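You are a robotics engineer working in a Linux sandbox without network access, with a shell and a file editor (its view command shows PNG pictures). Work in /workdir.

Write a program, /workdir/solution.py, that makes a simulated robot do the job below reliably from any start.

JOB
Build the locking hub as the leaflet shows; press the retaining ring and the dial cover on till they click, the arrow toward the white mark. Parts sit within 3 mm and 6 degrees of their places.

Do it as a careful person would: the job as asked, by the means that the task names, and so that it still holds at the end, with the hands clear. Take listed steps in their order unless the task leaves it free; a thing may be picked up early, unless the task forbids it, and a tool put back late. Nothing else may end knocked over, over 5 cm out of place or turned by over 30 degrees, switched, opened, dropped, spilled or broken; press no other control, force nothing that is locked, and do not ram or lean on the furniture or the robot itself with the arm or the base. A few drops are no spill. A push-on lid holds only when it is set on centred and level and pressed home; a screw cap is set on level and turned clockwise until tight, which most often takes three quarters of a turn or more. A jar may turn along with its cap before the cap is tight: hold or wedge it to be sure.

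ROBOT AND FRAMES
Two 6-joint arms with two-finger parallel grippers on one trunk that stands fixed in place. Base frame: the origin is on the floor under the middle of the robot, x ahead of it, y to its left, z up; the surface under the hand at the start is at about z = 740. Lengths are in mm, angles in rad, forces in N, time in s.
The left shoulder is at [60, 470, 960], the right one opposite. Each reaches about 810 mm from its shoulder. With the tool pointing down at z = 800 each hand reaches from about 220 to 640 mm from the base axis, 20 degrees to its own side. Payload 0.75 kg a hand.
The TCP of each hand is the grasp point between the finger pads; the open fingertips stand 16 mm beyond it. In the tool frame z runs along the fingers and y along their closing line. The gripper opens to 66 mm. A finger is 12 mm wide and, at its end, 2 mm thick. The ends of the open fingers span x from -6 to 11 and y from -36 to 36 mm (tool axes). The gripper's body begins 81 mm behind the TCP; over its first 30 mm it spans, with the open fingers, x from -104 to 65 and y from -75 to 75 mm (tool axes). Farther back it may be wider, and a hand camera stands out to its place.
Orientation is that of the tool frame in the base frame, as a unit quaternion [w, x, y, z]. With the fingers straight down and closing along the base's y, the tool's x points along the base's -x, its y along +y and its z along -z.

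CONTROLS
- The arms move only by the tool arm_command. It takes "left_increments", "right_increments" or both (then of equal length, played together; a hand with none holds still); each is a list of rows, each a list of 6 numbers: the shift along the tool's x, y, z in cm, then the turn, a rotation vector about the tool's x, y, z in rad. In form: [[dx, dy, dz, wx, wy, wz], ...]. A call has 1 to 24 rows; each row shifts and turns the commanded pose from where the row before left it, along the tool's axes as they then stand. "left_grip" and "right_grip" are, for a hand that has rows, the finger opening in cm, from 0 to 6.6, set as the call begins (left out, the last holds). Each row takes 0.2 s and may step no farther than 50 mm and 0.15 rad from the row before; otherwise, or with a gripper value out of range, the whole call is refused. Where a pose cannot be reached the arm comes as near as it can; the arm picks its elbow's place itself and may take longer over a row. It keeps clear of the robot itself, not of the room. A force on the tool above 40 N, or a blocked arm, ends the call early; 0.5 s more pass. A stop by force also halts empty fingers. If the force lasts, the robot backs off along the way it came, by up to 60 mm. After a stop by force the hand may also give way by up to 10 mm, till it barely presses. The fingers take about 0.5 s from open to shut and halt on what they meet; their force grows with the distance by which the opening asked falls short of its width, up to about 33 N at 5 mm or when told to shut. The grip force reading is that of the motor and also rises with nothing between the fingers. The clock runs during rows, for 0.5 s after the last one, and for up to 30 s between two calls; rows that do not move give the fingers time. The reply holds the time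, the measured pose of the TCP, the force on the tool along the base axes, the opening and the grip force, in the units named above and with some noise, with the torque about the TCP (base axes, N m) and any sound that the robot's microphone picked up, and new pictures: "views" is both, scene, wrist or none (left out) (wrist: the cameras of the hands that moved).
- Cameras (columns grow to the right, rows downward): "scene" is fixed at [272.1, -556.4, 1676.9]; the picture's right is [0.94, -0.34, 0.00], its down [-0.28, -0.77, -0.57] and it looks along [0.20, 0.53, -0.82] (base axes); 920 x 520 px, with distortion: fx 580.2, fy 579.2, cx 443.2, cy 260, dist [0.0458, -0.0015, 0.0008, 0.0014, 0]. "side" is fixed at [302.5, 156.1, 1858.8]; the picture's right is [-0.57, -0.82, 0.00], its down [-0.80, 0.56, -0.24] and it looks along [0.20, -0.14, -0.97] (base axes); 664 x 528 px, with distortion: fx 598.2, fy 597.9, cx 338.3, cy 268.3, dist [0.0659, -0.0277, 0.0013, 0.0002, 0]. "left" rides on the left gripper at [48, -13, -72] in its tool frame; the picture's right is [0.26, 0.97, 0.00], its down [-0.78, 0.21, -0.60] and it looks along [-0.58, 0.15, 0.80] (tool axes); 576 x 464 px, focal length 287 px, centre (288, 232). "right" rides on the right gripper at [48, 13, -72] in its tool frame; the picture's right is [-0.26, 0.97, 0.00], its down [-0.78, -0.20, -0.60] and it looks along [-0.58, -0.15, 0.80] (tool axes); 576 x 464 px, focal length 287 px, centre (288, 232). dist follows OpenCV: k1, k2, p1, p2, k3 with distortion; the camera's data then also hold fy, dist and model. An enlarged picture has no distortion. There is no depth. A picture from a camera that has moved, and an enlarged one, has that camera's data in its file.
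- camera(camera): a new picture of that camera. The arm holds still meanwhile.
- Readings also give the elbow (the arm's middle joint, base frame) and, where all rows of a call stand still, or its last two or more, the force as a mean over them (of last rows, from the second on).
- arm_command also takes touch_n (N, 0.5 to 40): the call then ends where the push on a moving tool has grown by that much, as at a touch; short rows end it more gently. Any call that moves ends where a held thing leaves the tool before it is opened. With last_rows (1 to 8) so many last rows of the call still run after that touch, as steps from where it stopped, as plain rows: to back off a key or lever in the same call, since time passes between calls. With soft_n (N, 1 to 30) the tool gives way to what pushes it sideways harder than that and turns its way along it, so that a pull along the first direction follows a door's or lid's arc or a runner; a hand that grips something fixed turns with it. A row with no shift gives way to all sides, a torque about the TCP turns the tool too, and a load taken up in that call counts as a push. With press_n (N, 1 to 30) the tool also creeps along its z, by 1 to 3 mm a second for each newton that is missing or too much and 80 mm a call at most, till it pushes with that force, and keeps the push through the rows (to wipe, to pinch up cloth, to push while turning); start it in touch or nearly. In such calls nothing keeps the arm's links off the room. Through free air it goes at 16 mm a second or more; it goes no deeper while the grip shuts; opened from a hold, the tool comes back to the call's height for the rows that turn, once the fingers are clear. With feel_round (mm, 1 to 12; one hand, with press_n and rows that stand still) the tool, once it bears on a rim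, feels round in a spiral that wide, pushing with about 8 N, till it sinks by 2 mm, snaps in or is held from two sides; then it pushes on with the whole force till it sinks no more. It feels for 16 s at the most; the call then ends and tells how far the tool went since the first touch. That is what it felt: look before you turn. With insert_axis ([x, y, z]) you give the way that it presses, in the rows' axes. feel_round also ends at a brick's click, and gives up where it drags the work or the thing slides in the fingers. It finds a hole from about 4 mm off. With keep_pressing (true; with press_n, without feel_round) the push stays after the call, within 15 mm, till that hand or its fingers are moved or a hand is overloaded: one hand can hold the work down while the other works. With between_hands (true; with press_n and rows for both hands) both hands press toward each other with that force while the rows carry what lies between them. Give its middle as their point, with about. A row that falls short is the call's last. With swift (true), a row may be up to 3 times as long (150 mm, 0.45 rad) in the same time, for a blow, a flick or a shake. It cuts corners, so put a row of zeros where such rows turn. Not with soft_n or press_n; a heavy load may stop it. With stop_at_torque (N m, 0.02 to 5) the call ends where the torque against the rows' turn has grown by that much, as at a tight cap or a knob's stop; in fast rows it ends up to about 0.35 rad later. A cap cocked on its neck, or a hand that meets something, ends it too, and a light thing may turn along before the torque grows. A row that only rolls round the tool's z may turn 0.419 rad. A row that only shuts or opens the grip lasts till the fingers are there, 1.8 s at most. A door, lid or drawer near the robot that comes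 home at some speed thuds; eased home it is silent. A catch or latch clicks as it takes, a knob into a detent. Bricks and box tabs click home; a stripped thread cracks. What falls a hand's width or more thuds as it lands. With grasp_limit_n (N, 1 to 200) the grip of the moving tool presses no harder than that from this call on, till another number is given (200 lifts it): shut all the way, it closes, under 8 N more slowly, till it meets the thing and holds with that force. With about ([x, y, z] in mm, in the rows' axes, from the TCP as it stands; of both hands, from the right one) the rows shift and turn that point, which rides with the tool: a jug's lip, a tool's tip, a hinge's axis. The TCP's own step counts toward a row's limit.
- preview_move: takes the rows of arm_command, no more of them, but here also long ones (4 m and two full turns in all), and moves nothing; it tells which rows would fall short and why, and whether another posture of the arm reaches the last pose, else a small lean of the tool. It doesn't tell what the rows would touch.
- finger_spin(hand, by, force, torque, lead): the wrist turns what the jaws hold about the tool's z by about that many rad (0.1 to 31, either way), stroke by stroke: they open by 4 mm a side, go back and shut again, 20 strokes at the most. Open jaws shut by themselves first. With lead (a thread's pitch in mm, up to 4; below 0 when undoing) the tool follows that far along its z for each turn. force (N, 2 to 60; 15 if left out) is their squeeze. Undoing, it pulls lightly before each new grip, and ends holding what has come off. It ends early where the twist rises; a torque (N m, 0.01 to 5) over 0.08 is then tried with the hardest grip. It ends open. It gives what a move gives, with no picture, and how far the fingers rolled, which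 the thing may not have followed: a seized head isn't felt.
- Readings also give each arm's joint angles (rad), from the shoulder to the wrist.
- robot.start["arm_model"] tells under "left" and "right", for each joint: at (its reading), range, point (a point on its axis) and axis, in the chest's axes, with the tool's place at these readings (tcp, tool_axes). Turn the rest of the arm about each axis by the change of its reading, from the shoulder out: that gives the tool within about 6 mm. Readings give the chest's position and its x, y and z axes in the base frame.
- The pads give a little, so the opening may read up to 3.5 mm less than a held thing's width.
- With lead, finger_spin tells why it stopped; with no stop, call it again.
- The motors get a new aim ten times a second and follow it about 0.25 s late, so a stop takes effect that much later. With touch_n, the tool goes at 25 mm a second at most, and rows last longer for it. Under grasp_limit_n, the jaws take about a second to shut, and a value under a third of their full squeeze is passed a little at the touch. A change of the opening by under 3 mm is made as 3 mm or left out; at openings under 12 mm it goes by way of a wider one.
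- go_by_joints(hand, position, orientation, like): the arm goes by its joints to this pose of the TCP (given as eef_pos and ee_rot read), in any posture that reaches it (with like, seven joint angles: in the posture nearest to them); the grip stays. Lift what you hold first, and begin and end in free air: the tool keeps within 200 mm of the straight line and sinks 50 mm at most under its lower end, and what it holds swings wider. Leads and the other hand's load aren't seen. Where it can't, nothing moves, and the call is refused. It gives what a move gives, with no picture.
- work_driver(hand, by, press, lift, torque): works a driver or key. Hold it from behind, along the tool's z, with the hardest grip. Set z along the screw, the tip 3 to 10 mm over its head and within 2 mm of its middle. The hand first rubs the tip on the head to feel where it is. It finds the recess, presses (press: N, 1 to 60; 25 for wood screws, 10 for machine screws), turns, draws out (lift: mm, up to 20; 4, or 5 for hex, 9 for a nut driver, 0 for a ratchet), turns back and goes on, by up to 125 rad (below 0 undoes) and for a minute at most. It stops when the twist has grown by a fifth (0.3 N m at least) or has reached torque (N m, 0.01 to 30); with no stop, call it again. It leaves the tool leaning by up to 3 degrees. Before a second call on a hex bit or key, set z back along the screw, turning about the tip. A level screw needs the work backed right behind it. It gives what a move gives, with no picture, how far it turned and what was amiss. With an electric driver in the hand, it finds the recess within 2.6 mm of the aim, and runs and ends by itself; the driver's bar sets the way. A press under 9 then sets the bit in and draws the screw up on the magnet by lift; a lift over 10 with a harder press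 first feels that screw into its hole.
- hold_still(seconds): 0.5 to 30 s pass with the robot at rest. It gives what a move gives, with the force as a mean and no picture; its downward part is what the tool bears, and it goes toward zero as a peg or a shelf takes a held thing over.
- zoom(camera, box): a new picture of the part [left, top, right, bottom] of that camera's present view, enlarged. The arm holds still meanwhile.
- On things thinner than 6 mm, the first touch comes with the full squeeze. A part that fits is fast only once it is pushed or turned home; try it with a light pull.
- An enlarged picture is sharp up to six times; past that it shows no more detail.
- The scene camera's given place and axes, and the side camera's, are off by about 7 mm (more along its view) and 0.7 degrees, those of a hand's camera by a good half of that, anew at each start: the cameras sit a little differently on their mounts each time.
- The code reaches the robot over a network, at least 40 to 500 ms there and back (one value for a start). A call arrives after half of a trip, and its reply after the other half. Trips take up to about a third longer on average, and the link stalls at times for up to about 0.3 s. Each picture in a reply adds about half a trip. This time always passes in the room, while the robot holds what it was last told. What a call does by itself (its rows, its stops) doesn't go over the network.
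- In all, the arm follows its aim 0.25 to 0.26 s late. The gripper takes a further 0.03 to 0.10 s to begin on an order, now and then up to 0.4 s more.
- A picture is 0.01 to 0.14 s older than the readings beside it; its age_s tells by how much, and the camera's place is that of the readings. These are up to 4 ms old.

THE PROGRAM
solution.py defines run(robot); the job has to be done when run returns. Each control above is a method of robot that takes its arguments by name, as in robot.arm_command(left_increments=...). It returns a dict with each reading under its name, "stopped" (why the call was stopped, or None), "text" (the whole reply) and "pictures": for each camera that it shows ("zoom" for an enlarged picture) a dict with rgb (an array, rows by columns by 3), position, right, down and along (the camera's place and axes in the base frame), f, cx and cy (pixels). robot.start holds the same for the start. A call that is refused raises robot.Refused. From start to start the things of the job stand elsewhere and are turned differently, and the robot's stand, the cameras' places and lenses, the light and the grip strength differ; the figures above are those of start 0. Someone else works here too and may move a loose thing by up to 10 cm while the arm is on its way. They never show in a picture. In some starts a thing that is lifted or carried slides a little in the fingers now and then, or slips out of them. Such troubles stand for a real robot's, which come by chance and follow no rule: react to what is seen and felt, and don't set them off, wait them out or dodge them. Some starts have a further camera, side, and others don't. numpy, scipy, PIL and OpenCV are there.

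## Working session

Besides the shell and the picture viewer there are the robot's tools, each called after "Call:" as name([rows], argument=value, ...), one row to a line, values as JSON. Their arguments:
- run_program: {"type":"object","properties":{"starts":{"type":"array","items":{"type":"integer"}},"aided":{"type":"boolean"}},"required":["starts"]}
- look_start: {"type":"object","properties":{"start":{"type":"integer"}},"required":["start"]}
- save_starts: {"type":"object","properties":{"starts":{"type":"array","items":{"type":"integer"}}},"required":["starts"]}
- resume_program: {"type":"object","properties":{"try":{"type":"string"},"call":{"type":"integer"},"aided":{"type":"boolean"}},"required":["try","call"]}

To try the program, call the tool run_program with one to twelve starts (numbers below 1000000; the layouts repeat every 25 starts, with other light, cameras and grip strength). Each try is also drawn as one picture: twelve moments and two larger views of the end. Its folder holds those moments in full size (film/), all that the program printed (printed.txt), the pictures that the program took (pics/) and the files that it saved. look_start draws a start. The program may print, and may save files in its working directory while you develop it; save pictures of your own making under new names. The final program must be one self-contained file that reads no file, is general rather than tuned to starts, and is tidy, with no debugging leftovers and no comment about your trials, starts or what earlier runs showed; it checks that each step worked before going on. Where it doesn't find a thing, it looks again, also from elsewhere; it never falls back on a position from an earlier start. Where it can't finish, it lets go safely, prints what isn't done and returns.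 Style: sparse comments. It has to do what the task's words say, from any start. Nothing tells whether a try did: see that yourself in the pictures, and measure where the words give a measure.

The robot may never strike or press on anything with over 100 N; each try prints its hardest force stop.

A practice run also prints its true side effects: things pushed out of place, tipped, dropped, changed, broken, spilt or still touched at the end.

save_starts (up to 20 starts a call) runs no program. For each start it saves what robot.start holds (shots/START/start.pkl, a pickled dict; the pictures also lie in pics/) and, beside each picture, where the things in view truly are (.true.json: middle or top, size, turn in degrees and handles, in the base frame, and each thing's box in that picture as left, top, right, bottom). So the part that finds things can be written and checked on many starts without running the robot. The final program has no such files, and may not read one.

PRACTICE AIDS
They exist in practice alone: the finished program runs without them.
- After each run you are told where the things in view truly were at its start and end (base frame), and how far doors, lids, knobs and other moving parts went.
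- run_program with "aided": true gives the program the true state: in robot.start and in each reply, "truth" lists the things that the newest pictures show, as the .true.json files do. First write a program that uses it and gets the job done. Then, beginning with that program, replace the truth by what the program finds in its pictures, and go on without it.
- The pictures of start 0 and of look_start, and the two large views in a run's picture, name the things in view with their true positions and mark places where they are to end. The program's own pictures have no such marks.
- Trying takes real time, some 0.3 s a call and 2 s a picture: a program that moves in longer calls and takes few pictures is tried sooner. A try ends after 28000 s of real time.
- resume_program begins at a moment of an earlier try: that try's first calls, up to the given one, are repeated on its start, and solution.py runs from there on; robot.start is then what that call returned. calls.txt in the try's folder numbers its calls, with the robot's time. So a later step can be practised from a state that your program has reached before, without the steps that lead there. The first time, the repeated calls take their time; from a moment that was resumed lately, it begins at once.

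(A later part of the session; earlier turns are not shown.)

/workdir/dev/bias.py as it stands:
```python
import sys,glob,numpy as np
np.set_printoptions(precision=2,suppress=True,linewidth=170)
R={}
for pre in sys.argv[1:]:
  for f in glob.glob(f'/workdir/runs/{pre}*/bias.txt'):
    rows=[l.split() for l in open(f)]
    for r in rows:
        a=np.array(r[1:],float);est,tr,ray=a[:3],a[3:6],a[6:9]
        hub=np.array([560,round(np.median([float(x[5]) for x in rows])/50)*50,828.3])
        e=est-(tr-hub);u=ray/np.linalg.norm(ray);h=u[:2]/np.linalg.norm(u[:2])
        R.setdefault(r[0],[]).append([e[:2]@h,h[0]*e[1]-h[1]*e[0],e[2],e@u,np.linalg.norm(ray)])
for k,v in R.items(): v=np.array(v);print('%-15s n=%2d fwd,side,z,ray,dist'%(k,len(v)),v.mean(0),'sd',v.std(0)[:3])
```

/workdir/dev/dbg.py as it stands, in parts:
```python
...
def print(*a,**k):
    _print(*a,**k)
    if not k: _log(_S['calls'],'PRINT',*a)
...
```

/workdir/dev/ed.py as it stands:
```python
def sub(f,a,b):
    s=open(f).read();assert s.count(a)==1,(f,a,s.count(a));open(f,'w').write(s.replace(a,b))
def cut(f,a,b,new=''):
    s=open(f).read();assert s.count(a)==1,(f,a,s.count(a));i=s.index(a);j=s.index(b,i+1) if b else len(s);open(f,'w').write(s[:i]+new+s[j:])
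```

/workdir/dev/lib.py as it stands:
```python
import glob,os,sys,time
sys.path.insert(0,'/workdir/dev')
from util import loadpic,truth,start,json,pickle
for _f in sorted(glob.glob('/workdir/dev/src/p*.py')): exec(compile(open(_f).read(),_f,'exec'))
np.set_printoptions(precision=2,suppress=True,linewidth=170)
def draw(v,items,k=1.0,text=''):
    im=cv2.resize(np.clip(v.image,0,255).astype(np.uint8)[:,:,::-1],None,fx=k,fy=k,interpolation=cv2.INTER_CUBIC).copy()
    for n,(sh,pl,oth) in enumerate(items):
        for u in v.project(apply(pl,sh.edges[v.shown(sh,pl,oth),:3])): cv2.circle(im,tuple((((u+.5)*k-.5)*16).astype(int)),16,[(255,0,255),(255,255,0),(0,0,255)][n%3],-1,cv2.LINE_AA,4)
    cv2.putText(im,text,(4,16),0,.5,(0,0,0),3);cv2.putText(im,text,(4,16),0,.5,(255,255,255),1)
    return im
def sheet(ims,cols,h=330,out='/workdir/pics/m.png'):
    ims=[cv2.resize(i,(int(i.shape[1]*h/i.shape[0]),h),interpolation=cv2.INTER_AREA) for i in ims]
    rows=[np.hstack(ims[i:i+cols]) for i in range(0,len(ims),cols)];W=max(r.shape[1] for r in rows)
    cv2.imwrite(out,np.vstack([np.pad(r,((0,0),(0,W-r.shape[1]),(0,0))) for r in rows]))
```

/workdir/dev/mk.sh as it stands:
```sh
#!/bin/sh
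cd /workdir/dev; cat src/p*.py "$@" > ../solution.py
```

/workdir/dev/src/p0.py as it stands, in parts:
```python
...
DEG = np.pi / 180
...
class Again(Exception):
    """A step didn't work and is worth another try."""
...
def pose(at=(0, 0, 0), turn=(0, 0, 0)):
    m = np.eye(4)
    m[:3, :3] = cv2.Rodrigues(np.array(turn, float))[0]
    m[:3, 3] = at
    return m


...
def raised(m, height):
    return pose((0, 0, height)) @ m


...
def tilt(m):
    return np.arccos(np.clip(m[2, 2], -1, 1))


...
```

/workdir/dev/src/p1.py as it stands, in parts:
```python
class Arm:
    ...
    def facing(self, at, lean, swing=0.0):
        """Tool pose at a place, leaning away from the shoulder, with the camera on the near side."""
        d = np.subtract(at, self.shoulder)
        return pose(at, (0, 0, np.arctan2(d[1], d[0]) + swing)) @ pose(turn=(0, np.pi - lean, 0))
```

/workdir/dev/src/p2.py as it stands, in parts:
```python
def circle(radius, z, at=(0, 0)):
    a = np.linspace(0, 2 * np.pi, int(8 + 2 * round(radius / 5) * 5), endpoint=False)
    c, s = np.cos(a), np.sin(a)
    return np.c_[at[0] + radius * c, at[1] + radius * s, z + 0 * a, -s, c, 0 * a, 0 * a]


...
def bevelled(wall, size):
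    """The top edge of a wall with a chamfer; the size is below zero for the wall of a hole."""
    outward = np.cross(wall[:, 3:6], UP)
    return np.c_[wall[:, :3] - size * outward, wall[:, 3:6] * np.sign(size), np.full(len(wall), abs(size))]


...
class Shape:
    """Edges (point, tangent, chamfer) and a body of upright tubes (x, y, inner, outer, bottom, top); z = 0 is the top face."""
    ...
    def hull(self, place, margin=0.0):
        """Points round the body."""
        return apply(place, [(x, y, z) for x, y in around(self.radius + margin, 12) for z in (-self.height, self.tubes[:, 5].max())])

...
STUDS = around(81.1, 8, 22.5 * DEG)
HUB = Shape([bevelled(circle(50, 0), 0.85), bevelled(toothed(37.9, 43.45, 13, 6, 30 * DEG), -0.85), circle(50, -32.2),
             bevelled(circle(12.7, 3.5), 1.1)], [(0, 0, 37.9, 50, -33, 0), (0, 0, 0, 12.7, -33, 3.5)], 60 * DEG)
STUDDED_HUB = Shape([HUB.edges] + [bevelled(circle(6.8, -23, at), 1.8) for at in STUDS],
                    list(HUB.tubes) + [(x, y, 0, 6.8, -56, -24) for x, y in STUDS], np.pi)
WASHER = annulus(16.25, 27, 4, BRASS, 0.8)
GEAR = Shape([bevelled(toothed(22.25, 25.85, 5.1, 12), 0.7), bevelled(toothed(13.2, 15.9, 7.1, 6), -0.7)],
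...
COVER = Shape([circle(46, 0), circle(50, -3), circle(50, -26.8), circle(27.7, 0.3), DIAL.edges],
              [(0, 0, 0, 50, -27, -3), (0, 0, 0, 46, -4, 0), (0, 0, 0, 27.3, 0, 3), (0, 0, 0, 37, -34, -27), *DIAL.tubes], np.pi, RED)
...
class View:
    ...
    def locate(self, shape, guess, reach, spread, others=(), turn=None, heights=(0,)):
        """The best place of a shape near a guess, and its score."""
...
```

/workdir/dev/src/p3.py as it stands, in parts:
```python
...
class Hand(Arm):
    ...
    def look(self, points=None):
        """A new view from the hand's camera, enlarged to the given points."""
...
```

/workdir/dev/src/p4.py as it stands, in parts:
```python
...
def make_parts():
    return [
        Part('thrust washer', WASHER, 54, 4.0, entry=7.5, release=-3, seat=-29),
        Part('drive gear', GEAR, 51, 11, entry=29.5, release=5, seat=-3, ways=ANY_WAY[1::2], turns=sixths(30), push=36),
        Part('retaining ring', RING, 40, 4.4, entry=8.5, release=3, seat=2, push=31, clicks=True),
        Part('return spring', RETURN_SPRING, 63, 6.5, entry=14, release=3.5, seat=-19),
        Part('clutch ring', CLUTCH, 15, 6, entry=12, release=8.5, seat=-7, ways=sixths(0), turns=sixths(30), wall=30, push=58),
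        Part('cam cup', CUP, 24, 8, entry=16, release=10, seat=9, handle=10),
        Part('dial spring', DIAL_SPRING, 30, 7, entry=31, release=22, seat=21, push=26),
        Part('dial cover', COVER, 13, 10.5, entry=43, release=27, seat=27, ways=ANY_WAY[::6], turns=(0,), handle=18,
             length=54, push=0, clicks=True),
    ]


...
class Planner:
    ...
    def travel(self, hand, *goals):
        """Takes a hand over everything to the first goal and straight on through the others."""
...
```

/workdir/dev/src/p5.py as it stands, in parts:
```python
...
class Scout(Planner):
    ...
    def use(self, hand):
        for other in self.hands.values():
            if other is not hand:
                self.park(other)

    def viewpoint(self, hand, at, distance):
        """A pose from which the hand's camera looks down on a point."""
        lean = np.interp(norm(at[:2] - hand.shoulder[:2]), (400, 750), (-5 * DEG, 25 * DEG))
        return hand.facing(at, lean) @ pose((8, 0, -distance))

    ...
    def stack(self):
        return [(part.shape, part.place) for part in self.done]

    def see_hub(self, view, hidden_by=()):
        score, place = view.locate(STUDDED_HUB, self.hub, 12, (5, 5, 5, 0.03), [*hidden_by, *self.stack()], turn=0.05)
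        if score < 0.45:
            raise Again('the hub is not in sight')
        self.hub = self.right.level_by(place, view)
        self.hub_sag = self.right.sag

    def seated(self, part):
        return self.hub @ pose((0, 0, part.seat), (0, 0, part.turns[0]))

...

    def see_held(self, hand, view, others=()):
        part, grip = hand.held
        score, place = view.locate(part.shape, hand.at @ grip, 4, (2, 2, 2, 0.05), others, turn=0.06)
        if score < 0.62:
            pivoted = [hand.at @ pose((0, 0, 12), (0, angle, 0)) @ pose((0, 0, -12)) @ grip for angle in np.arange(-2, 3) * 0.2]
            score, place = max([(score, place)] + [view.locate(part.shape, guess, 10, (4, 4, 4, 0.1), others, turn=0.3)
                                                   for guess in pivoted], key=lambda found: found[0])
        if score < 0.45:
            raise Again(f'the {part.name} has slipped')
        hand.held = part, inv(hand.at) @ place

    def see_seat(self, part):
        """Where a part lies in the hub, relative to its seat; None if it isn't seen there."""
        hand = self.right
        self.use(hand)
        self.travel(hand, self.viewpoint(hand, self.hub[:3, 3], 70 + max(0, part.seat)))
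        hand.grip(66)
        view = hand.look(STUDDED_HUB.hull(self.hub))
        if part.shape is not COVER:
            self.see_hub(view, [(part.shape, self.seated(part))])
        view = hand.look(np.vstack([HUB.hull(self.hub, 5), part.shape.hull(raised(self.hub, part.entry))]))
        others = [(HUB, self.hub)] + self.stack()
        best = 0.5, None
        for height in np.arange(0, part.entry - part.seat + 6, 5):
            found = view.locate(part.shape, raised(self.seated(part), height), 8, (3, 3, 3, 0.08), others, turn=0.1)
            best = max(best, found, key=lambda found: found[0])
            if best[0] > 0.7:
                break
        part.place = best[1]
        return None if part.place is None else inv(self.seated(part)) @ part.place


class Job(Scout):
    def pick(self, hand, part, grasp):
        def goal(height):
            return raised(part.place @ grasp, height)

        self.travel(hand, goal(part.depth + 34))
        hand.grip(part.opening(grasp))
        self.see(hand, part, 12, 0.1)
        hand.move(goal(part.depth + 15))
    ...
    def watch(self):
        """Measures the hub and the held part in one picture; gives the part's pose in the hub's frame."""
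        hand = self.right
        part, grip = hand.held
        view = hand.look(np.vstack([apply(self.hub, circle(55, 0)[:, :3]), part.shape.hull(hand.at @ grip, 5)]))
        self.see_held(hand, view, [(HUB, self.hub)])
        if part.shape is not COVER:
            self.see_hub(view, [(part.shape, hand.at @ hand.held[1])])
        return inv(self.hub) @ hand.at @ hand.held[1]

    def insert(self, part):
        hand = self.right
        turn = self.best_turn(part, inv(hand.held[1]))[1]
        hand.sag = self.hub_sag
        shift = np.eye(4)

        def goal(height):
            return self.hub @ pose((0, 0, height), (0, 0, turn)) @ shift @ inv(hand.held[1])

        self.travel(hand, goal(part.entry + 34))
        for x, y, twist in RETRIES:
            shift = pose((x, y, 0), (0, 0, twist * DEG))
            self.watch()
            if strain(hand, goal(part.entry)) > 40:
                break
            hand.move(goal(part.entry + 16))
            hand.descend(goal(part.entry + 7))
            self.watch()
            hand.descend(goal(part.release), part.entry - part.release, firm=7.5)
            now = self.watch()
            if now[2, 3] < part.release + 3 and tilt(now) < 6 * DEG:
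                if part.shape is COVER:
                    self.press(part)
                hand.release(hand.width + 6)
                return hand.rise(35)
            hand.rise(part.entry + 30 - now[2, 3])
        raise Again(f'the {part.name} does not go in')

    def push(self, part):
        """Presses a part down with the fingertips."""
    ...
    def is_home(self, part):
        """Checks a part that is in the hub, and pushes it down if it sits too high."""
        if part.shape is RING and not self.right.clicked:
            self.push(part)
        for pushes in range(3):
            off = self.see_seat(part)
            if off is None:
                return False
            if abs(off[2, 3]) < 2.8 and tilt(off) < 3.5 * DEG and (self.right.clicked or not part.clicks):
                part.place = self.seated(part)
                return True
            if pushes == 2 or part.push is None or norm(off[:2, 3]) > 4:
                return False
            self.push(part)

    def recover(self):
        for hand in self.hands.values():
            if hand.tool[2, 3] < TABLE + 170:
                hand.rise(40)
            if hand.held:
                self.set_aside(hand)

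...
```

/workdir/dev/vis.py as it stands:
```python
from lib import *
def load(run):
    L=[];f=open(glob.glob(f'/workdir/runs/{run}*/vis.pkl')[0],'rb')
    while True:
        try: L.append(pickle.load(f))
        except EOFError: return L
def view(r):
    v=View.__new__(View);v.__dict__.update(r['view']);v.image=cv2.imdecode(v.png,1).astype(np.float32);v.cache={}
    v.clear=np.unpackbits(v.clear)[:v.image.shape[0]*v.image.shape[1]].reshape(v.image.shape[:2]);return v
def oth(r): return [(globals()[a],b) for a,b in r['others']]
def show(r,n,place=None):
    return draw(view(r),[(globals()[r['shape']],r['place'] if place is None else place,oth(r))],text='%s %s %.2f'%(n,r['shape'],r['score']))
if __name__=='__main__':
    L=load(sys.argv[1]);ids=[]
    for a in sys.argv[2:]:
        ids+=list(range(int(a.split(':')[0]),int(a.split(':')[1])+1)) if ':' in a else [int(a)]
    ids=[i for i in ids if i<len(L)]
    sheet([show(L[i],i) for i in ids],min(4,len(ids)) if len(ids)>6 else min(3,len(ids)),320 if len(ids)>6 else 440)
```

```bash
cd /workdir && for s in 1 3; do sed -n '/insert dial spring/,/fit dial cover/p' runs/034_start$s/log.txt | grep -E 'watch|False|DIAL_SPRING|T dial' | cut -c1-200 | head -24; echo; done; sed -n '/insert dial cover/,/press/p' runs/034_start1/log.txt | grep -E 'watch|False|T dial' | cut -c1-200
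```

```text
      T dial spring [560.0, -150.0, 885.0] -30.0 0
      T dial spring [560.0, -150.0, 886.0] -30.0 0
   v126 DIAL_SPRING r4 0.79 [ 562.8 -147.7  888.6] d [ 0.2 -0.2 -0.2] tilt [ 0.1 -0.2] yaw -12.4 0.0s
  430 watch (1) [-0.7  0.  62.8] tilt [-0.1  0.2] yaw 165.0
      T dial spring [560.0, -150.0, 869.0] -31.0 0
      T dial spring [559.0, -150.0, 861.0] -31.0 0
   v128 DIAL_SPRING r4 0.78 [ 561.1 -147.7  864. ] d [-0.4 -0.  -0.5] tilt [0.1 0.2] yaw -12.5 0.0s
  435 watch (1) [ 0.6  0.1 37.8] tilt [-0.1 -0.1] yaw 164.8
  443 descend False -0.6,-0.1,16 -0.2,0.1,14 -0.2,0.3,10 -0.3,0.3,8 -0.3,0.1,6 -0.2,0.4,2 0.0,0.4,0(F6) 0.2,0.5,0(F5) 0.7,0.7,-0(F10)
      T dial spring [560.0, -149.0, 843.0] -28.0 1
   v130 DIAL_SPRING r4 0.54 [ 560.7 -148.   850.8] d [-1.8 -1.2  3. ] tilt [ 3.3 -2.1] yaw -12.3 0.1s
   v131 DIAL_SPRING r10 0.66 [ 559.4 -147.9  844.6] d [-2.7 -0.8 -1.7] tilt [-27.2  -9.9] yaw -10.5 0.1s
   v132 DIAL_SPRING r10 0.56 [ 568.8 -144.8  841.7] d [ 6.6  2.2 -5.4] tilt [-12.4  -5.4] yaw -12.0 0.1s
   v133 DIAL_SPRING r10 0.52 [ 560.7 -148.   851. ] d [-1.7 -1.2  3.2] tilt [ 4.6 -2.2] yaw -12.4 0.1s
   v134 DIAL_SPRING r10 0.69 [ 566.8 -145.1  839.9] d [ 3.8  1.4 -8.6] tilt [12.2  6.5] yaw -12.4 0.1s
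   v135 DIAL_SPRING r10 0.71 [ 566.5 -144.9  840. ] d [ 3.1  1.3 -9. ] tilt [11.2  7.9] yaw -12.4 0.1s
  444 watch (1) [-4.7 -2.4 14.2] tilt [-11.6  -7.4] yaw 164.7
      T dial spring [559.0, -151.0, 892.0] -28.0 1
   v137 DIAL_SPRING r4 0.56 [ 567.5 -145.6  885.7] d [ 1.6  0.7 -3.5] tilt [11.8  6.8] yaw -12.5 0.1s
   v138 DIAL_SPRING r10 0.77 [ 561.6 -148.   895.6] d [-6.1 -2.9  5.7] tilt [-1.1  0.4] yaw -12.6 0.0s
   v139 DIAL_SPRING r10 0.77 [ 561.6 -148.   895.7] d [-5.3 -2.3  6.2] tilt [-1.1  0.4] yaw -12.6 0.1s
   v140 DIAL_SPRING r10 0.56 [ 567.4 -145.7  885.8] d [ 1.5  0.6 -3.3] tilt [12.   6.8] yaw -12.5 0.1s
   v141 DIAL_SPRING r10 0.59 [ 571.7 -144.3  878.1] d [  6.8   2.5 -10.9] tilt [18.3  6.7] yaw -11.6 0.1s
   v142 DIAL_SPRING r10 0.48 [ 565.8 -148.   887.2] d [ 1.8 -0.6 -2. ] tilt [24.9  9.9] yaw -10.9 0.1s

      T dial spring [560.0, -249.0, 884.0] 81.0 0
   v108 DIAL_SPRING r4 0.65 [ 560.7 -250.3  888.4] d [-0.  -0.2  0.1] tilt [0.1 0.4] yaw 15.9 0.1s
  339 watch (1) [-0.6 -0.8 61.4] tilt [-0.2 -0.6] yaw -165.1
      T dial spring [560.0, -249.0, 872.0] 81.0 0
      T dial spring [560.0, -250.0, 861.0] 81.0 1
   v110 DIAL_SPRING r4 0.66 [ 560.4 -251.4  865.6] d [ 0.1  0.3 -0.4] tilt [-0.8 -0.6] yaw 15.8 0.1s
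  346 watch (1) [-0.2  0.2 38.5] tilt [0.7 0.6] yaw -165.0
      T dial spring [558.0, -251.0, 843.0] 81.0 1
      T dial spring [559.0, -251.0, 843.0] 81.0 1
   v112 DIAL_SPRING r4 0.58 [ 559.6 -252.5  848.5] d [ 0.6 -0.6  1.1] tilt [ 7.2 -2.9] yaw 15.7 0.1s
   v113 DIAL_SPRING r10 0.65 [ 556.1 -252.4  845.5] d [-2.3 -0.1 -0.2] tilt [-29.4  -9.5] yaw 18.0 0.1s
   v114 DIAL_SPRING r10 0.66 [ 562.5 -251.5  847.3] d [3.9 0.6 0.7] tilt [-21.6  -4.7] yaw 17.2 0.1s
   v115 DIAL_SPRING r10 0.58 [ 559.6 -252.6  848.5] d [ 0.6 -0.7  1.2] tilt [ 7.5 -3.1] yaw 15.8 0.1s
   v116 DIAL_SPRING r10 0.58 [ 559.6 -252.5  848.6] d [ 0.1 -0.9  0.6] tilt [ 7.6 -2.6] yaw 16.2 0.1s
   v117 DIAL_SPRING r10 0.56 [ 558.7 -251.5  850.2] d [-1.4 -0.3  1.7] tilt [8.9 1.9] yaw 16.4 0.1s
  354 watch (1) [-2.4  0.4 20.1] tilt [21.7  4.4] yaw -163.6
      T dial spring [557.0, -251.0, 889.0] 81.0 1
   v119 DIAL_SPRING r4 0.44 [ 560.  -253.1  888.7] d [-0.7 -1.1 -3.8] tilt [-20.1  -8.1] yaw 16.6 0.1s
   v120 DIAL_SPRING r10 0.53 [ 552.8 -253.7  893.1] d [-7.1 -1.2  0.9] tilt [-38.7 -11.7] yaw 17.7 0.1s
   v121 DIAL_SPRING r10 0.54 [ 553.5 -253.7  892.2] d [-6.8 -1.4 -0.2] tilt [-36.7 -10.8] yaw 17.2 0.1s
   v122 DIAL_SPRING r10 0.45 [ 554.7 -252.9  891.1] d [-6.  -0.9 -1.4] tilt [-19.4  -4.5] yaw 17.4 0.1s
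   v123 DIAL_SPRING r10 0.67 [ 557.1 -252.5  893.1] d [-4.  -0.8  0.5] tilt [-0.8 -0.8] yaw 18.3 0.1s
   v124 DIAL_SPRING r10 0.66 [ 557.2 -252.5  893. ] d [-4.4 -1.   0.5] tilt [-0.9 -0.7] yaw 18.9 0.1s
  356 watch (1) [ 2.9  1.5 65.9] tilt [0.7 0.7] yaw -162.6

      T dial cover [608.0, -311.0, 904.0] -40.0 12
      T dial cover [562.0, -151.0, 893.0] -90.0 1
      T dial cover [562.0, -151.0, 892.0] -90.0 1
  539 watch (1) [-2.  -0.4 71.7] tilt [ 0.2 -1.5] yaw -0.3
      T dial cover [560.0, -151.0, 879.0] -90.0 0
      T dial cover [559.0, -151.0, 871.0] -90.0 1
      T dial cover [559.0, -151.0, 871.0] -91.0 1
  544 watch (1) [ 1.2  0.5 50.3] tilt [-0.3  0.2] yaw 0.0
  553 descend False -1.0,-0.6,23 -0.4,-0.4,23 0.6,0.2,22 0.5,0.2,20 0.3,0.1,16 -0.1,-0.1,13 -0.2,-0.3,11 0.3,-0.1,9 -0.0,-0.0,5 0.5,-0.0,4(F11)
      T dial cover [561.0, -150.0, 852.0] -91.0 1
  554 watch (1) [-0.6 -0.5 30.9] tilt [0.5 0.6] yaw -0.1
      T dial cover [560.0, -150.0, 894.0] -91.0 1
  556 watch (1) [ 0.6 -0.9 73.6] tilt [0.3 0.8] yaw -0.8
      T dial cover [563.0, -150.0, 879.0] -90.0 0
      T dial cover [560.0, -151.0, 869.0] -90.0 1
  560 watch (1) [ 0.5  0.4 48.8] tilt [-0.5 -0.1] yaw 0.5
  571 descend False -0.3,-0.4,22 -1.3,-0.9,17 -1.1,-0.4,18 0.2,-1.1,18 0.9,-0.5,18 0.5,-0.4,15 -0.6,0.3,11 -0.1,0.8,10 -0.3,0.8,8 0.1,0.1,5 0.3,0.5,4 0.4,0.7,4(F12)
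      T dial cover [561.0, -150.0, 852.0] -90.0 0
  572 watch (1) [-0.6 -0.4 31. ] tilt [0.7 0.1] yaw -0.3
      T dial cover [559.0, -152.0, 890.0] -90.0 0
  574 watch (1) [ 2.   1.4 69. ] tilt [ 0.1 -0.1] yaw 0.0
      T dial cover [560.0, -149.0, 880.0] -89.0 1
      T dial cover [559.0, -151.0, 871.0] -89.0 1
  578 watch (1) [ 1.9  0.5 50.8] tilt [-0.6 -0.2] yaw 1.5
  588 descend False -0.8,-0.4,24 1.9,0.7,24 0.5,-0.5,19 1.1,-0.2,19 1.1,-0.2,19 -0.6,0.7,15 -0.6,-0.1,13 -0.1,0.1,12 0.3,0.4,8 0.8,0.6,6 0.8,0.7,5(F8)
      T dial cover [561.0, -150.0, 849.0] -88.0 0
      T dial cover [560.0, -150.0, 849.0] -89.0 0
  589 watch (1) [-0.  -0.6 28.3] tilt [ 0.  -0.1] yaw 1.9
      T dial cover [561.0, -150.0, 849.0] -89.0 0
```

```bash
cd /workdir/dev && cat > t1.py <<'EOF'
from vis import *
COLLAR = Shape([bevelled(circle(6.8, -23, at), 1.8) for at in STUDS]+[circle(96.6,-55.7),circle(50,-32.2)],STUDDED_HUB.tubes,np.pi)
ims=[]
r=load('033')[16];v=view(r);s,m=v.locate(COLLAR,r['guess'],12,r['spread'],oth(r),**r['k']);print(s,(m-r['guess'])[:3,3],m[:2,2]/DEG);ims.append(draw(v,[(COLLAR,m,oth(r))]))
s2,c=v.locate(COVER,m@pose((0,0,27)),8,(3,3,3,.08),turn=.1);print(s2,(inv(m)@c)[:3,3],tilt(inv(m)@c)/DEG)
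for run in ('034_start1','034_start3'):
    r=load(run)[-1];v=view(r);g=r['guess']@pose((0,0,-27));o=[(COVER,r['place'])]
    s,m=v.locate(COLLAR,g,12,(5,5,5,.03),o,turn=.05);print(s,(m-g)[:3,3],m[:2,2]/DEG,(inv(m)@r['place'])[:3,3],tilt(inv(m)@r['place'])/DEG);ims.append(draw(v,[(COLLAR,m,o),(COVER,r['place'],())]))
L=load('034_start1');ims.append(show(L[130],130));L=load('034_start3');ims.append(show(L[112],112));ims.append(show(L[110],110))
sheet(ims,3,440)
EOF
python3 t1.py
```

```text
0.64070934 [ 3.84 -1.03 -0.53] [-1.38 -0.64]
0.7811861 [ 0.36  0.15 27.27] 0.2804923394529125
0.67706835 [-3.88 -0.52 -2.18] [1.08 1.41] [ 0.3   0.06 27.6 ] 0.3512032286564513
0.7733954 [0.68 0.66 0.2 ] [-0.26 -0.1 ] [ 0.12  0.03 27.41] 0.420191961724916
```

View /workdir/pics/m.png

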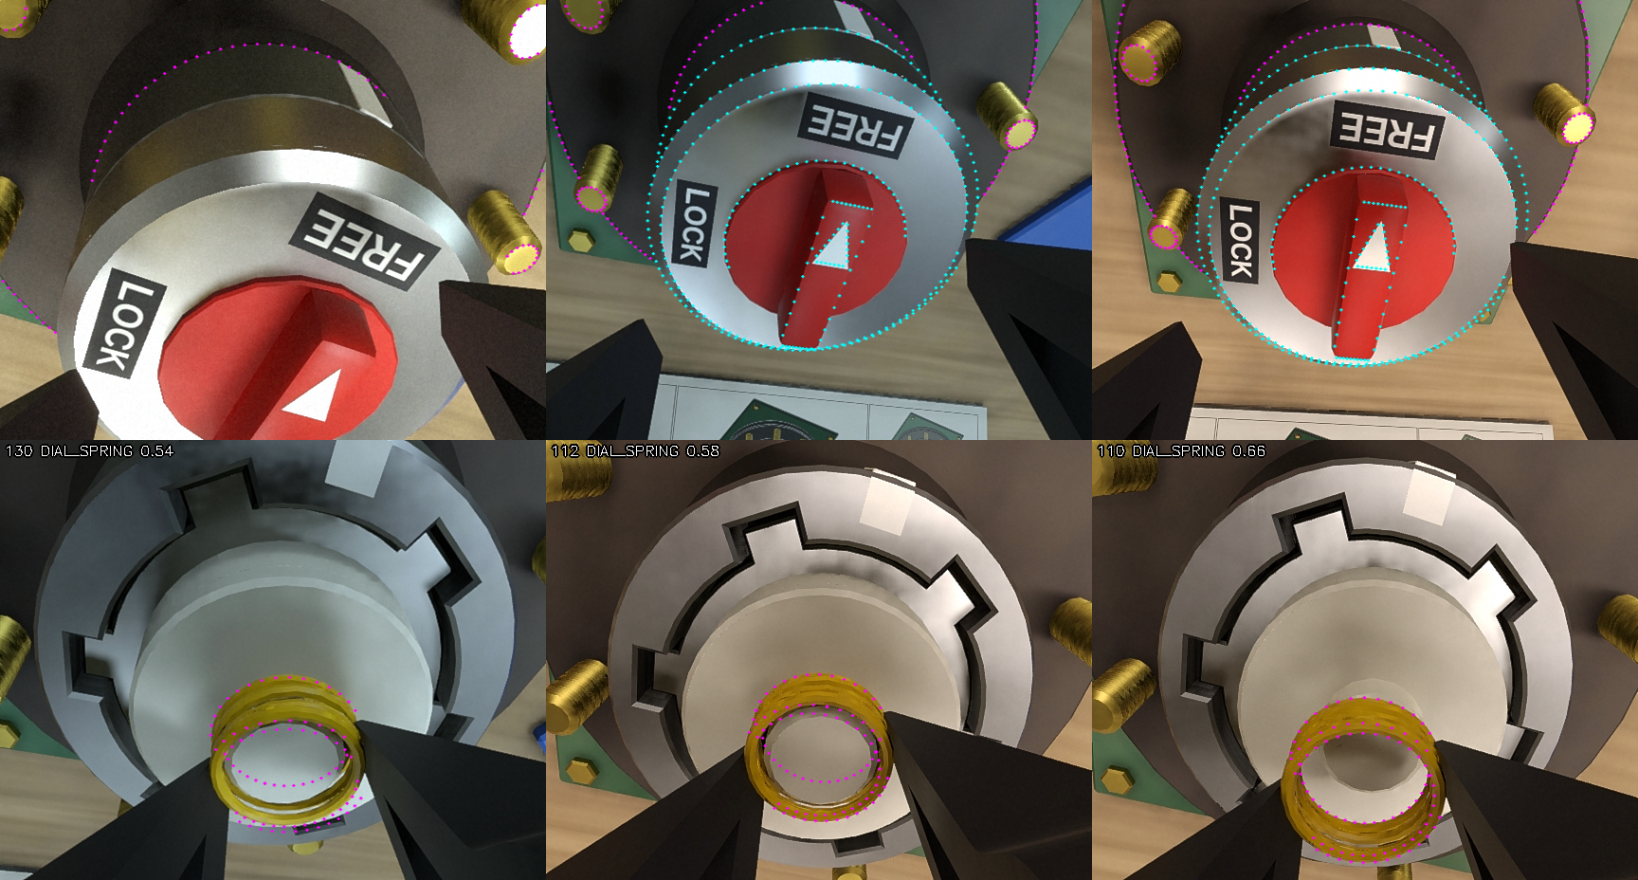

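```bash
cd /workdir/dev && python3 - <<'EOF'
from ed import *
cut('src/p2.py',"STUDDED_HUB = ","WASHER = ","""STUD_EDGES = np.vstack([bevelled(circle(6.8, -23, at), 1.8) for at in STUDS])
STUDDED_HUB = Shape([HUB.edges, STUD_EDGES], [*HUB.tubes] + [(x, y, 0, 6.8, -56, -24) for x, y in STUDS], np.pi)
COVERED_HUB = Shape([STUD_EDGES, circle(50, -32.2), circle(96.6, -55.7)], STUDDED_HUB.tubes, np.pi)
""")
sub('src/p5.py',"""        score, place = view.locate(STUDDED_HUB, self.hub, 12, (5, 5, 5, 0.03), [*hidden_by, *self.stack()], turn=0.05)
""","""        shape = COVERED_HUB if any(other is COVER for other, _ in hidden_by) else STUDDED_HUB
        score, place = view.locate(shape, self.hub, 12, (5, 5, 5, 0.03), [*hidden_by, *self.stack()], turn=0.05)
""")
cut('src/p5.py',"    def see_held(","class Job(",'''    def see_held(self, hand, view):
        part, grip = hand.held
        others = [(HUB, self.hub)] + self.stack()
        score, place = view.locate(part.shape, hand.at @ grip, 4, (2, 2, 2, 0.05), others, turn=0.06)
        if score < 0.6:
            for angle in (0, -0.2, 0.2, -0.4, 0.4):
                pivoted = hand.at @ pose((0, 0, 12), (0, angle, 0)) @ pose((0, 0, -12)) @ grip
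                rival, there = view.locate(part.shape, pivoted, 10, (4, 4, 4, 0.1), others, turn=0.3)
                if rival - 0.12 > score:
                    score, place = rival - 0.12, there
        if score < 0.4:
            raise Again(f'the {part.name} has slipped')
        hand.held = part, inv(hand.at) @ place

    def see_seat(self, part):
        """Where a part lies in the hub, relative to its seat; None if it isn't seen there."""
        hand = self.right
        self.use(hand)
        for swing in (0, 0.5, -0.5):
            self.travel(hand, self.viewpoint(hand, self.hub[:3, 3], 70 + max(0, part.seat), swing))
            hand.grip(66)
            view = hand.look((STUDDED_HUB if part.shape is COVER else HUB).hull(self.hub, 15))
            self.see_hub(view, [(part.shape, self.seated(part))])
            others = [(HUB, self.hub)] + self.stack()
            score, part.place = 0.55, None
            for height in np.arange(0, part.entry - part.seat + 6, 5):
                rival, there = view.locate(part.shape, raised(self.seated(part), height), 8, (3, 3, 3, 0.08), others, turn=0.1)
                if rival > score and score < 0.7:
                    score, part.place = rival, there
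            if part.place is not None:
                return inv(self.seated(part)) @ part.place


''')
sub('src/p5.py',"""    def viewpoint(self, hand, at, distance):""","""    def viewpoint(self, hand, at, distance, swing=0.0):""")
sub('src/p5.py',"hand.facing(at, lean) @ pose((8, 0, -distance))","hand.facing(at, lean, swing) @ pose((8, 0, -distance))")
sub('src/p5.py',"self.see_held(hand, view, [(HUB, self.hub)])","self.see_held(hand, view)")
sub('src/p5.py',"and tilt(now) < 6 * DEG:","and tilt(now) < 8 * DEG:")
sub('src/p5.py',"""        if part.shape is not COVER:
            self.see_hub(hand.look(HUB.hull(self.hub, 5)), [(part.shape, part.place)])
""","""        if part.shape is not COVER:
            self.see_hub(hand.look(HUB.hull(self.hub, 15)), [(part.shape, part.place)])
""")
cut('src/p5.py',"        for pushes in range(3):","    def recover(",'''        for pushes in range(3):
            off = self.see_seat(part)
            if off is None or norm(off[:2, 3]) > 5:
                return False
            last = pushes == 2 or part.push is None
            level_with_seat = abs(off[2, 3]) < (3 if last else 2) and tilt(off) < (6 if last else 3) * DEG
            if level_with_seat and (self.right.clicked or not part.clicks):
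                part.place = self.seated(part)
                return True
            if last:
                return False
            self.push(part)

''')
sub('src/p4.py',"release=-3, seat=-29","release=-3, seat=-30")
sub('src/p4.py',"release=3.5, seat=-19","release=3, seat=-20.5")
sub('src/p4.py',"release=8.5, seat=-7,","release=8.5, seat=-6.5,")
sub('src/p4.py',"release=22, seat=21","release=22, seat=20.3")
sub('src/p4.py',"entry=43, release=27, seat=27","entry=43, release=29.5, seat=27.3")
EOF
./mk.sh dbg.py
```

```text
(no output)
```

Call:
run_program(starts=[2,4,5,7,8,9], aided=true)

```text
start 2: the program ran to its end; ended at 123 s after 82 calls; force stops 0; side effects: none; picture: runs/035_start2/film.png
truly, at the start (base frame, mm): thrust washer middle [486.0, 193.0, 762.0], turned -111.0 degrees; drive gear middle [638.0, 89.0, 759.0], turned -133.0 degrees; return spring middle [365.0, -49.0, 747.0], turned 149.0 degrees; dial spring middle [453.0, -337.0, 746.0], turned 101.0 degrees; clutch ring middle [590.0, -312.0, 746.0], turned -13.0 degrees; cam cup middle [355.0, -214.0, 753.0], turned 49.0 degrees; retaining ring middle [453.0, 109.0, 762.0], turned -111.0 degrees; dial cover middle [537.0, -441.0, 766.0], turned 73.0 degrees; parts board middle [521.0, 131.0, 750.0], turned -111.0 degrees
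truly, at the end (base frame, mm): thrust washer middle [559.0, -150.0, 797.0], turned -163.0 degrees; drive gear middle [638.0, 89.0, 759.0], turned -133.0 degrees; return spring middle [365.0, -49.0, 747.0], turned 149.0 degrees; dial spring middle [453.0, -337.0, 746.0], turned 101.0 degrees; clutch ring middle [590.0, -312.0, 746.0], turned -13.0 degrees; cam cup middle [355.0, -214.0, 753.0], turned 49.0 degrees; retaining ring middle [453.0, 109.0, 762.0], turned -111.0 degrees; dial cover middle [537.0, -441.0, 766.0], turned 73.0 degrees; leaflet middle [828.0, -160.0, 873.0], turned -96.0 degrees; parts board middle [521.0, 131.0, 750.0], turned -111.0 degrees
 in fit
    self.fetch(part)
    ~~~~~~~~~~^^^^^^
  File "solution.py", line 1048, in fetch
    hand = self.plan(part)[0]
           ~~~~~~~~~^^^^^^
  File "solution.py", line 1216, in g
    c=_S['calls'];r=f(self,*a,**k)
                    ~^^^^^^^^^^^^^
  File "solution.py", line 796, in plan
    raise Failed(f'the {part.name} is out of reach')
<run_path>.Failed: the drive gear is out of reach

start 4: the program ran to its end; ended at 839 s after 545 calls; force stops 0; side effects: none; picture: runs/035_start4/film.png
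truly, at the start (base frame, mm): thrust washer middle [505.0, 244.0, 762.0], turned -87.0 degrees; drive gear middle [378.0, 22.0, 753.0], turned -101.0 degrees; return spring middle [679.0, 237.0, 755.0], turned 79.0 degrees; dial spring middle [324.0, -343.0, 746.0], turned 118.0 degrees; clutch ring middle [522.0, -273.0, 746.0], turned -159.0 degrees; cam cup middle [328.0, -188.0, 753.0], turned 54.0 degrees; retaining ring middle [510.0, 155.0, 762.0], turned -87.0 degrees; dial cover middle [701.0, -312.0, 766.0], turned 91.0 degrees; parts board middle [563.0, 203.0, 750.0], turned -87.0 degrees
truly, at the end (base frame, mm): thrust washer middle [560.0, -50.0, 797.0], turned -178.0 degrees; drive gear middle [560.0, -50.0, 812.0], turned -90.0 degrees; return spring middle [560.0, -52.0, 802.0], turned 92.0 degrees; dial spring middle [561.0, -50.0, 843.0], turned -31.0 degrees; clutch ring middle [560.0, -50.0, 815.0], turned 150.0 degrees; cam cup middle [561.0, -50.0, 834.0], turned 11.0 degrees; retaining ring middle [560.0, -50.0, 828.0], turned -142.0 degrees; dial cover middle [560.0, -50.0, 848.0], turned -90.0 degrees; parts board middle [563.0, 204.0, 750.0], turned -87.0 degrees
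the return spring was not gripped well

start 5: the program ran to its end; ended at 755 s after 477 calls; force stops 0; side effects: none; picture: runs/035_start5/film.png
truly, at the start (base frame, mm): thrust washer middle [461.0, 218.0, 762.0], turned -65.0 degrees; drive gear middle [662.0, 199.0, 761.0], turned 129.0 degrees; return spring middle [355.0, 4.0, 747.0], turned -169.0 degrees; dial spring middle [368.0, -238.0, 746.0], turned 57.0 degrees; clutch ring middle [640.0, -336.0, 746.0], turned -153.0 degrees; cam cup middle [347.0, -129.0, 753.0], turned 129.0 degrees; retaining ring middle [499.0, 136.0, 762.0], turned -65.0 degrees; dial cover middle [456.0, -374.0, 766.0], turned 138.0 degrees; parts board middle [530.0, 200.0, 750.0], turned -65.0 degrees
truly, at the end (base frame, mm): thrust washer middle [560.0, -100.0, 797.0], turned 176.0 degrees; drive gear middle [560.0, -100.0, 812.0], turned 149.0 degrees; return spring middle [560.0, -101.0, 802.0], turned 175.0 degrees; dial spring middle [559.0, -101.0, 843.0], turned 26.0 degrees; clutch ring middle [560.0, -100.0, 815.0], turned -150.0 degrees; cam cup middle [560.0, -100.0, 834.0], turned 130.0 degrees; retaining ring middle [560.0, -100.0, 828.0], turned 179.0 degrees; dial cover middle [560.0, -100.0, 848.0], turned -89.0 degrees; parts board middle [530.0, 200.0, 750.0], turned -65.0 degrees

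start 7: the program ran to its end; ended at 642 s after 484 calls; force stops 0; side effects: none; picture: runs/035_start7/film.png
truly, at the start (base frame, mm): thrust washer middle [467.0, 229.0, 762.0], turned -87.0 degrees; drive gear middle [406.0, 143.0, 760.0], turned 2.0 degrees; return spring middle [664.0, 148.0, 752.0], turned 119.0 degrees; dial spring middle [326.0, 29.0, 746.0], turned -53.0 degrees; clutch ring middle [589.0, -293.0, 746.0], turned 37.0 degrees; cam cup middle [445.0, -265.0, 753.0], turned -178.0 degrees; retaining ring middle [472.0, 139.0, 762.0], turned -87.0 degrees; dial cover middle [550.0, -443.0, 766.0], turned 157.0 degrees; parts board middle [525.0, 187.0, 750.0], turned -87.0 degrees
truly, at the end (base frame, mm): thrust washer middle [560.0, -50.0, 797.0], turned -119.0 degrees; drive gear middle [560.0, -50.0, 812.0], turned -30.0 degrees; return spring middle [559.0, -50.0, 802.0], turned 127.0 degrees; dial spring middle [559.0, -50.0, 843.0], turned -64.0 degrees; clutch ring middle [560.0, -50.0, 815.0], turned 30.0 degrees; cam cup middle [560.0, -50.0, 834.0], turned -113.0 degrees; retaining ring middle [560.0, -50.0, 828.0], turned -145.0 degrees; dial cover middle [560.0, -50.0, 848.0], turned -90.0 degrees; parts board middle [525.0, 187.0, 750.0], turned -87.0 degrees

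start 8: the program ran to its end; ended at 131 s after 87 calls; force stops 0; side effects: none; picture: runs/035_start8/film.png
truly, at the start (base frame, mm): thrust washer middle [470.0, 151.0, 762.0], turned -88.0 degrees; drive gear middle [732.0, 190.0, 753.0], turned 78.0 degrees; return spring middle [614.0, 52.0, 757.0], turned 22.0 degrees; dial spring middle [373.0, -271.0, 746.0], turned 61.0 degrees; clutch ring middle [377.0, -158.0, 746.0], turned -165.0 degrees; cam cup middle [393.0, -466.0, 753.0], turned -128.0 degrees; retaining ring middle [472.0, 61.0, 762.0], turned -88.0 degrees; dial cover middle [591.0, -362.0, 766.0], turned 81.0 degrees; parts board middle [526.0, 107.0, 750.0], turned -88.0 degrees
truly, at the end (base frame, mm): thrust washer middle [561.0, -150.0, 797.0], turned -165.0 degrees; drive gear middle [732.0, 190.0, 753.0], turned 78.0 degrees; return spring middle [614.0, 52.0, 757.0], turned 22.0 degrees; dial spring middle [373.0, -271.0, 746.0], turned 61.0 degrees; clutch ring middle [377.0, -158.0, 746.0], turned -165.0 degrees; cam cup middle [393.0, -466.0, 753.0], turned -128.0 degrees; retaining ring middle [472.0, 61.0, 762.0], turned -88.0 degrees; dial cover middle [591.0, -362.0, 766.0], turned 81.0 degrees; leaflet middle [830.0, -247.0, 873.0], turned -85.0 degrees; parts board middle [526.0, 107.0, 750.0], turned -88.0 degrees
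 in fit
    self.fetch(part)
    ~~~~~~~~~~^^^^^^
  File "solution.py", line 1048, in fetch
    hand = self.plan(part)[0]
           ~~~~~~~~~^^^^^^
  File "solution.py", line 1216, in g
    c=_S['calls'];r=f(self,*a,**k)
                    ~^^^^^^^^^^^^^
  File "solution.py", line 796, in plan
    raise Failed(f'the {part.name} is out of reach')
<run_path>.Failed: the drive gear is out of reach

start 9: the program ran to its end; ended at 931 s after 546 calls; force stops 0; side effects: none; picture: runs/035_start9/film.png
truly, at the start (base frame, mm): thrust washer middle [438.0, 170.0, 762.0], turned -76.0 degrees; drive gear middle [579.0, -28.0, 758.0], turned 123.0 degrees; return spring middle [388.0, -114.0, 747.0], turned 100.0 degrees; dial spring middle [407.0, -199.0, 746.0], turned -136.0 degrees; clutch ring middle [548.0, -384.0, 746.0], turned 79.0 degrees; cam cup middle [410.0, -404.0, 753.0], turned -91.0 degrees; retaining ring middle [460.0, 83.0, 762.0], turned -76.0 degrees; dial cover middle [539.0, -538.0, 766.0], turned 111.0 degrees; parts board middle [502.0, 140.0, 750.0], turned -76.0 degrees
truly, at the end (base frame, mm): thrust washer middle [560.0, -150.0, 797.0], turned -174.0 degrees; drive gear middle [560.0, -150.0, 812.0], turned -150.0 degrees; return spring middle [558.0, -149.0, 802.0], turned 85.0 degrees; dial spring middle [559.0, -151.0, 843.0], turned -135.0 degrees; clutch ring middle [560.0, -150.0, 815.0], turned 90.0 degrees; cam cup middle [559.0, -150.0, 834.0], turned -74.0 degrees; retaining ring middle [560.0, -150.0, 828.0], turned -164.0 degrees; dial cover middle [560.0, -150.0, 848.0], turned -89.0 degrees; parts board middle [502.0, 140.0, 750.0], turned -76.0 degrees
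the drive gear was not gripped well
the drive gear was not gripped well
the drive gear was not gripped well
```

```bash
cd /workdir
grep -B9 'PRINT the drive' runs/035_start9/log.txt | grep -E 'plan|descend|GEAR r4|grip \(1\) 0' | sed -E 's/descend (True|False).* ([^ ]+ [^ ]+ [^ ]+)$/descend \1 .. \2/' | cut -c1-150; grep -A22 'fit drive' runs/035_start9/log.txt | grep -E 'plan|r50' | cut -c1-150;  grep -B12 'PRINT the ret' runs/035_start4/log.txt | grep -E 'plan|descend|r4|grip \(1\) 0' | cut -c1-250; for s in 4 5 7 9; do echo $s $(grep -c ' watch' runs/035_start$s/log.txt) $(grep -c ' push' runs/035_start$s/log.txt) $(grep -c '!!' runs/035_start$s/log.txt); done; grep -h 'plan' runs/035_start9/log.txt | sed -n 7,14p | cut -c1-120
```

```text
  87 plan (0) right lean 34 q [ 0.72 -0.17  0.38 -0.1   0.91 -0.1 ] spot None
  93 descend True .. -0.5,-1.2,7 -0.6,-1.8,3 -0.5,0.9,-4
  103 descend False .. 1.0,1.4,10 1.0,3.1,10(F5) 0.4,3.7,9(F6)
   v42 GEAR r4 0.77 [583.5 -30.2 765. ] d [-0.4  1.4  0.1] tilt [ 0.4 11.6] yaw 3.0 0.1s
  111 plan (0) left lean 29 q [-0.72 -0.11  0.31 -0.23  0.77  0.14] spot [420. -40.]
  118 descend True .. 1.0,-2.4,11 -0.3,0.3,4 -0.5,0.9,-0
  124 descend False .. -0.3,-0.1,11 -0.8,0.3,7(F5) -0.1,-0.2,8(F10)
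   v46 GEAR r4 0.81 [574.8 -30.2 767.6] d [ 0.5 -0.4 -0.1] tilt [0.8 9.8] yaw -1.2 0.1s
  129 plan (0) right lean 37 q [ 0.84 -0.17  0.43 -0.54  0.95 -2.38] spot None
  138 descend True 0.5,-1.0,9 -1.2,-3.7,1
  149 descend False .. 0.0,1.1,10 0.1,1.2,10 0.3,1.2,10(F6)
   v50 GEAR r4 0.90 [585.8 -30.6 768.6] d [-0.2  2.9  0.2] tilt [ 2.4 16.4] yaw -0.7 0.1s
  84 plan (0) right lean 34 q [ 0.73 -0.19  0.4  -0.11  0.91 -0.09] spot None
   v39 GEAR r50 0.79 [583.3 -28.9 766.1] d [ 1.6 -0.1 -2.1] tilt [-0.1 11.7] yaw 2.4 0.2s
  87 plan (0) right lean 34 q [ 0.72 -0.17  0.38 -0.1   0.91 -0.1 ] spot None
  105 plan (0) left lean 39 q [-0.62 -0.04  0.29 -0.8   0.76  1.05] spot [420. -40.]
   v43 GEAR r50 0.90 [575.  -26.  768.2] d [-8.5  4.1  3.2] tilt [ 1.2 10.1] yaw -0.1 0.1s
  111 plan (0) left lean 29 q [-0.72 -0.11  0.31 -0.23  0.77  0.14] spot [420. -40.]
  230 plan (0) left lean 37 q [-0.41 -0.19  0.41  0.16  1.01  2.67] spot [300.  80.]
  239 descend True -0.8,-1.5,9 -0.6,-0.7,8 -1.5,0.0,3 1.7,-0.5,2 -0.0,-0.1,-2
  246 descend False -1.8,5.6,11 -1.2,3.6,8 0.6,0.6,10 0.2,-0.0,9 -0.3,0.3,7 -0.1,-0.1,6 0.4,-0.4,6(F6)
   v86 RETURN_SPRING r4 0.55 [686.5 230.1 757.8] d [ 3.9 -4.3 -1.3] tilt [16.1 -0.4] yaw 0.2 0.1s
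4 24 2 2
5 24 1 3
7 24 1 2
9 24 1 5
  105 plan (0) left lean 39 q [-0.62 -0.04  0.29 -0.8   0.76  1.05] spot [420. -40.]
  111 plan (0) left lean 29 q [-0.72 -0.11  0.31 -0.23  0.77  0.14] spot [420. -40.]
  126 plan (0) left lean 39 q [-0.62 -0.03  0.25 -0.77  0.83  1.07] spot [420. -40.]
  129 plan (0) right lean 37 q [ 0.84 -0.17  0.43 -0.54  0.95 -2.38] spot None
  151 plan (0) right lean 39 q [ 0.74 -0.17  0.36 -0.17  0.93 -0.03] spot None
  155 plan (0) left lean 39 q [-0.62 -0.06  0.33 -0.83  0.74  1.09] spot [420. -40.]
  196 plan (0) right lean 14 q [ 0.85 -0.57  1.12  0.07  0.78 -0.24] spot None
  202 plan (0) right lean 14 q [ 0.92 -0.49  0.99 -0.23  0.93  0.98] spot None
```

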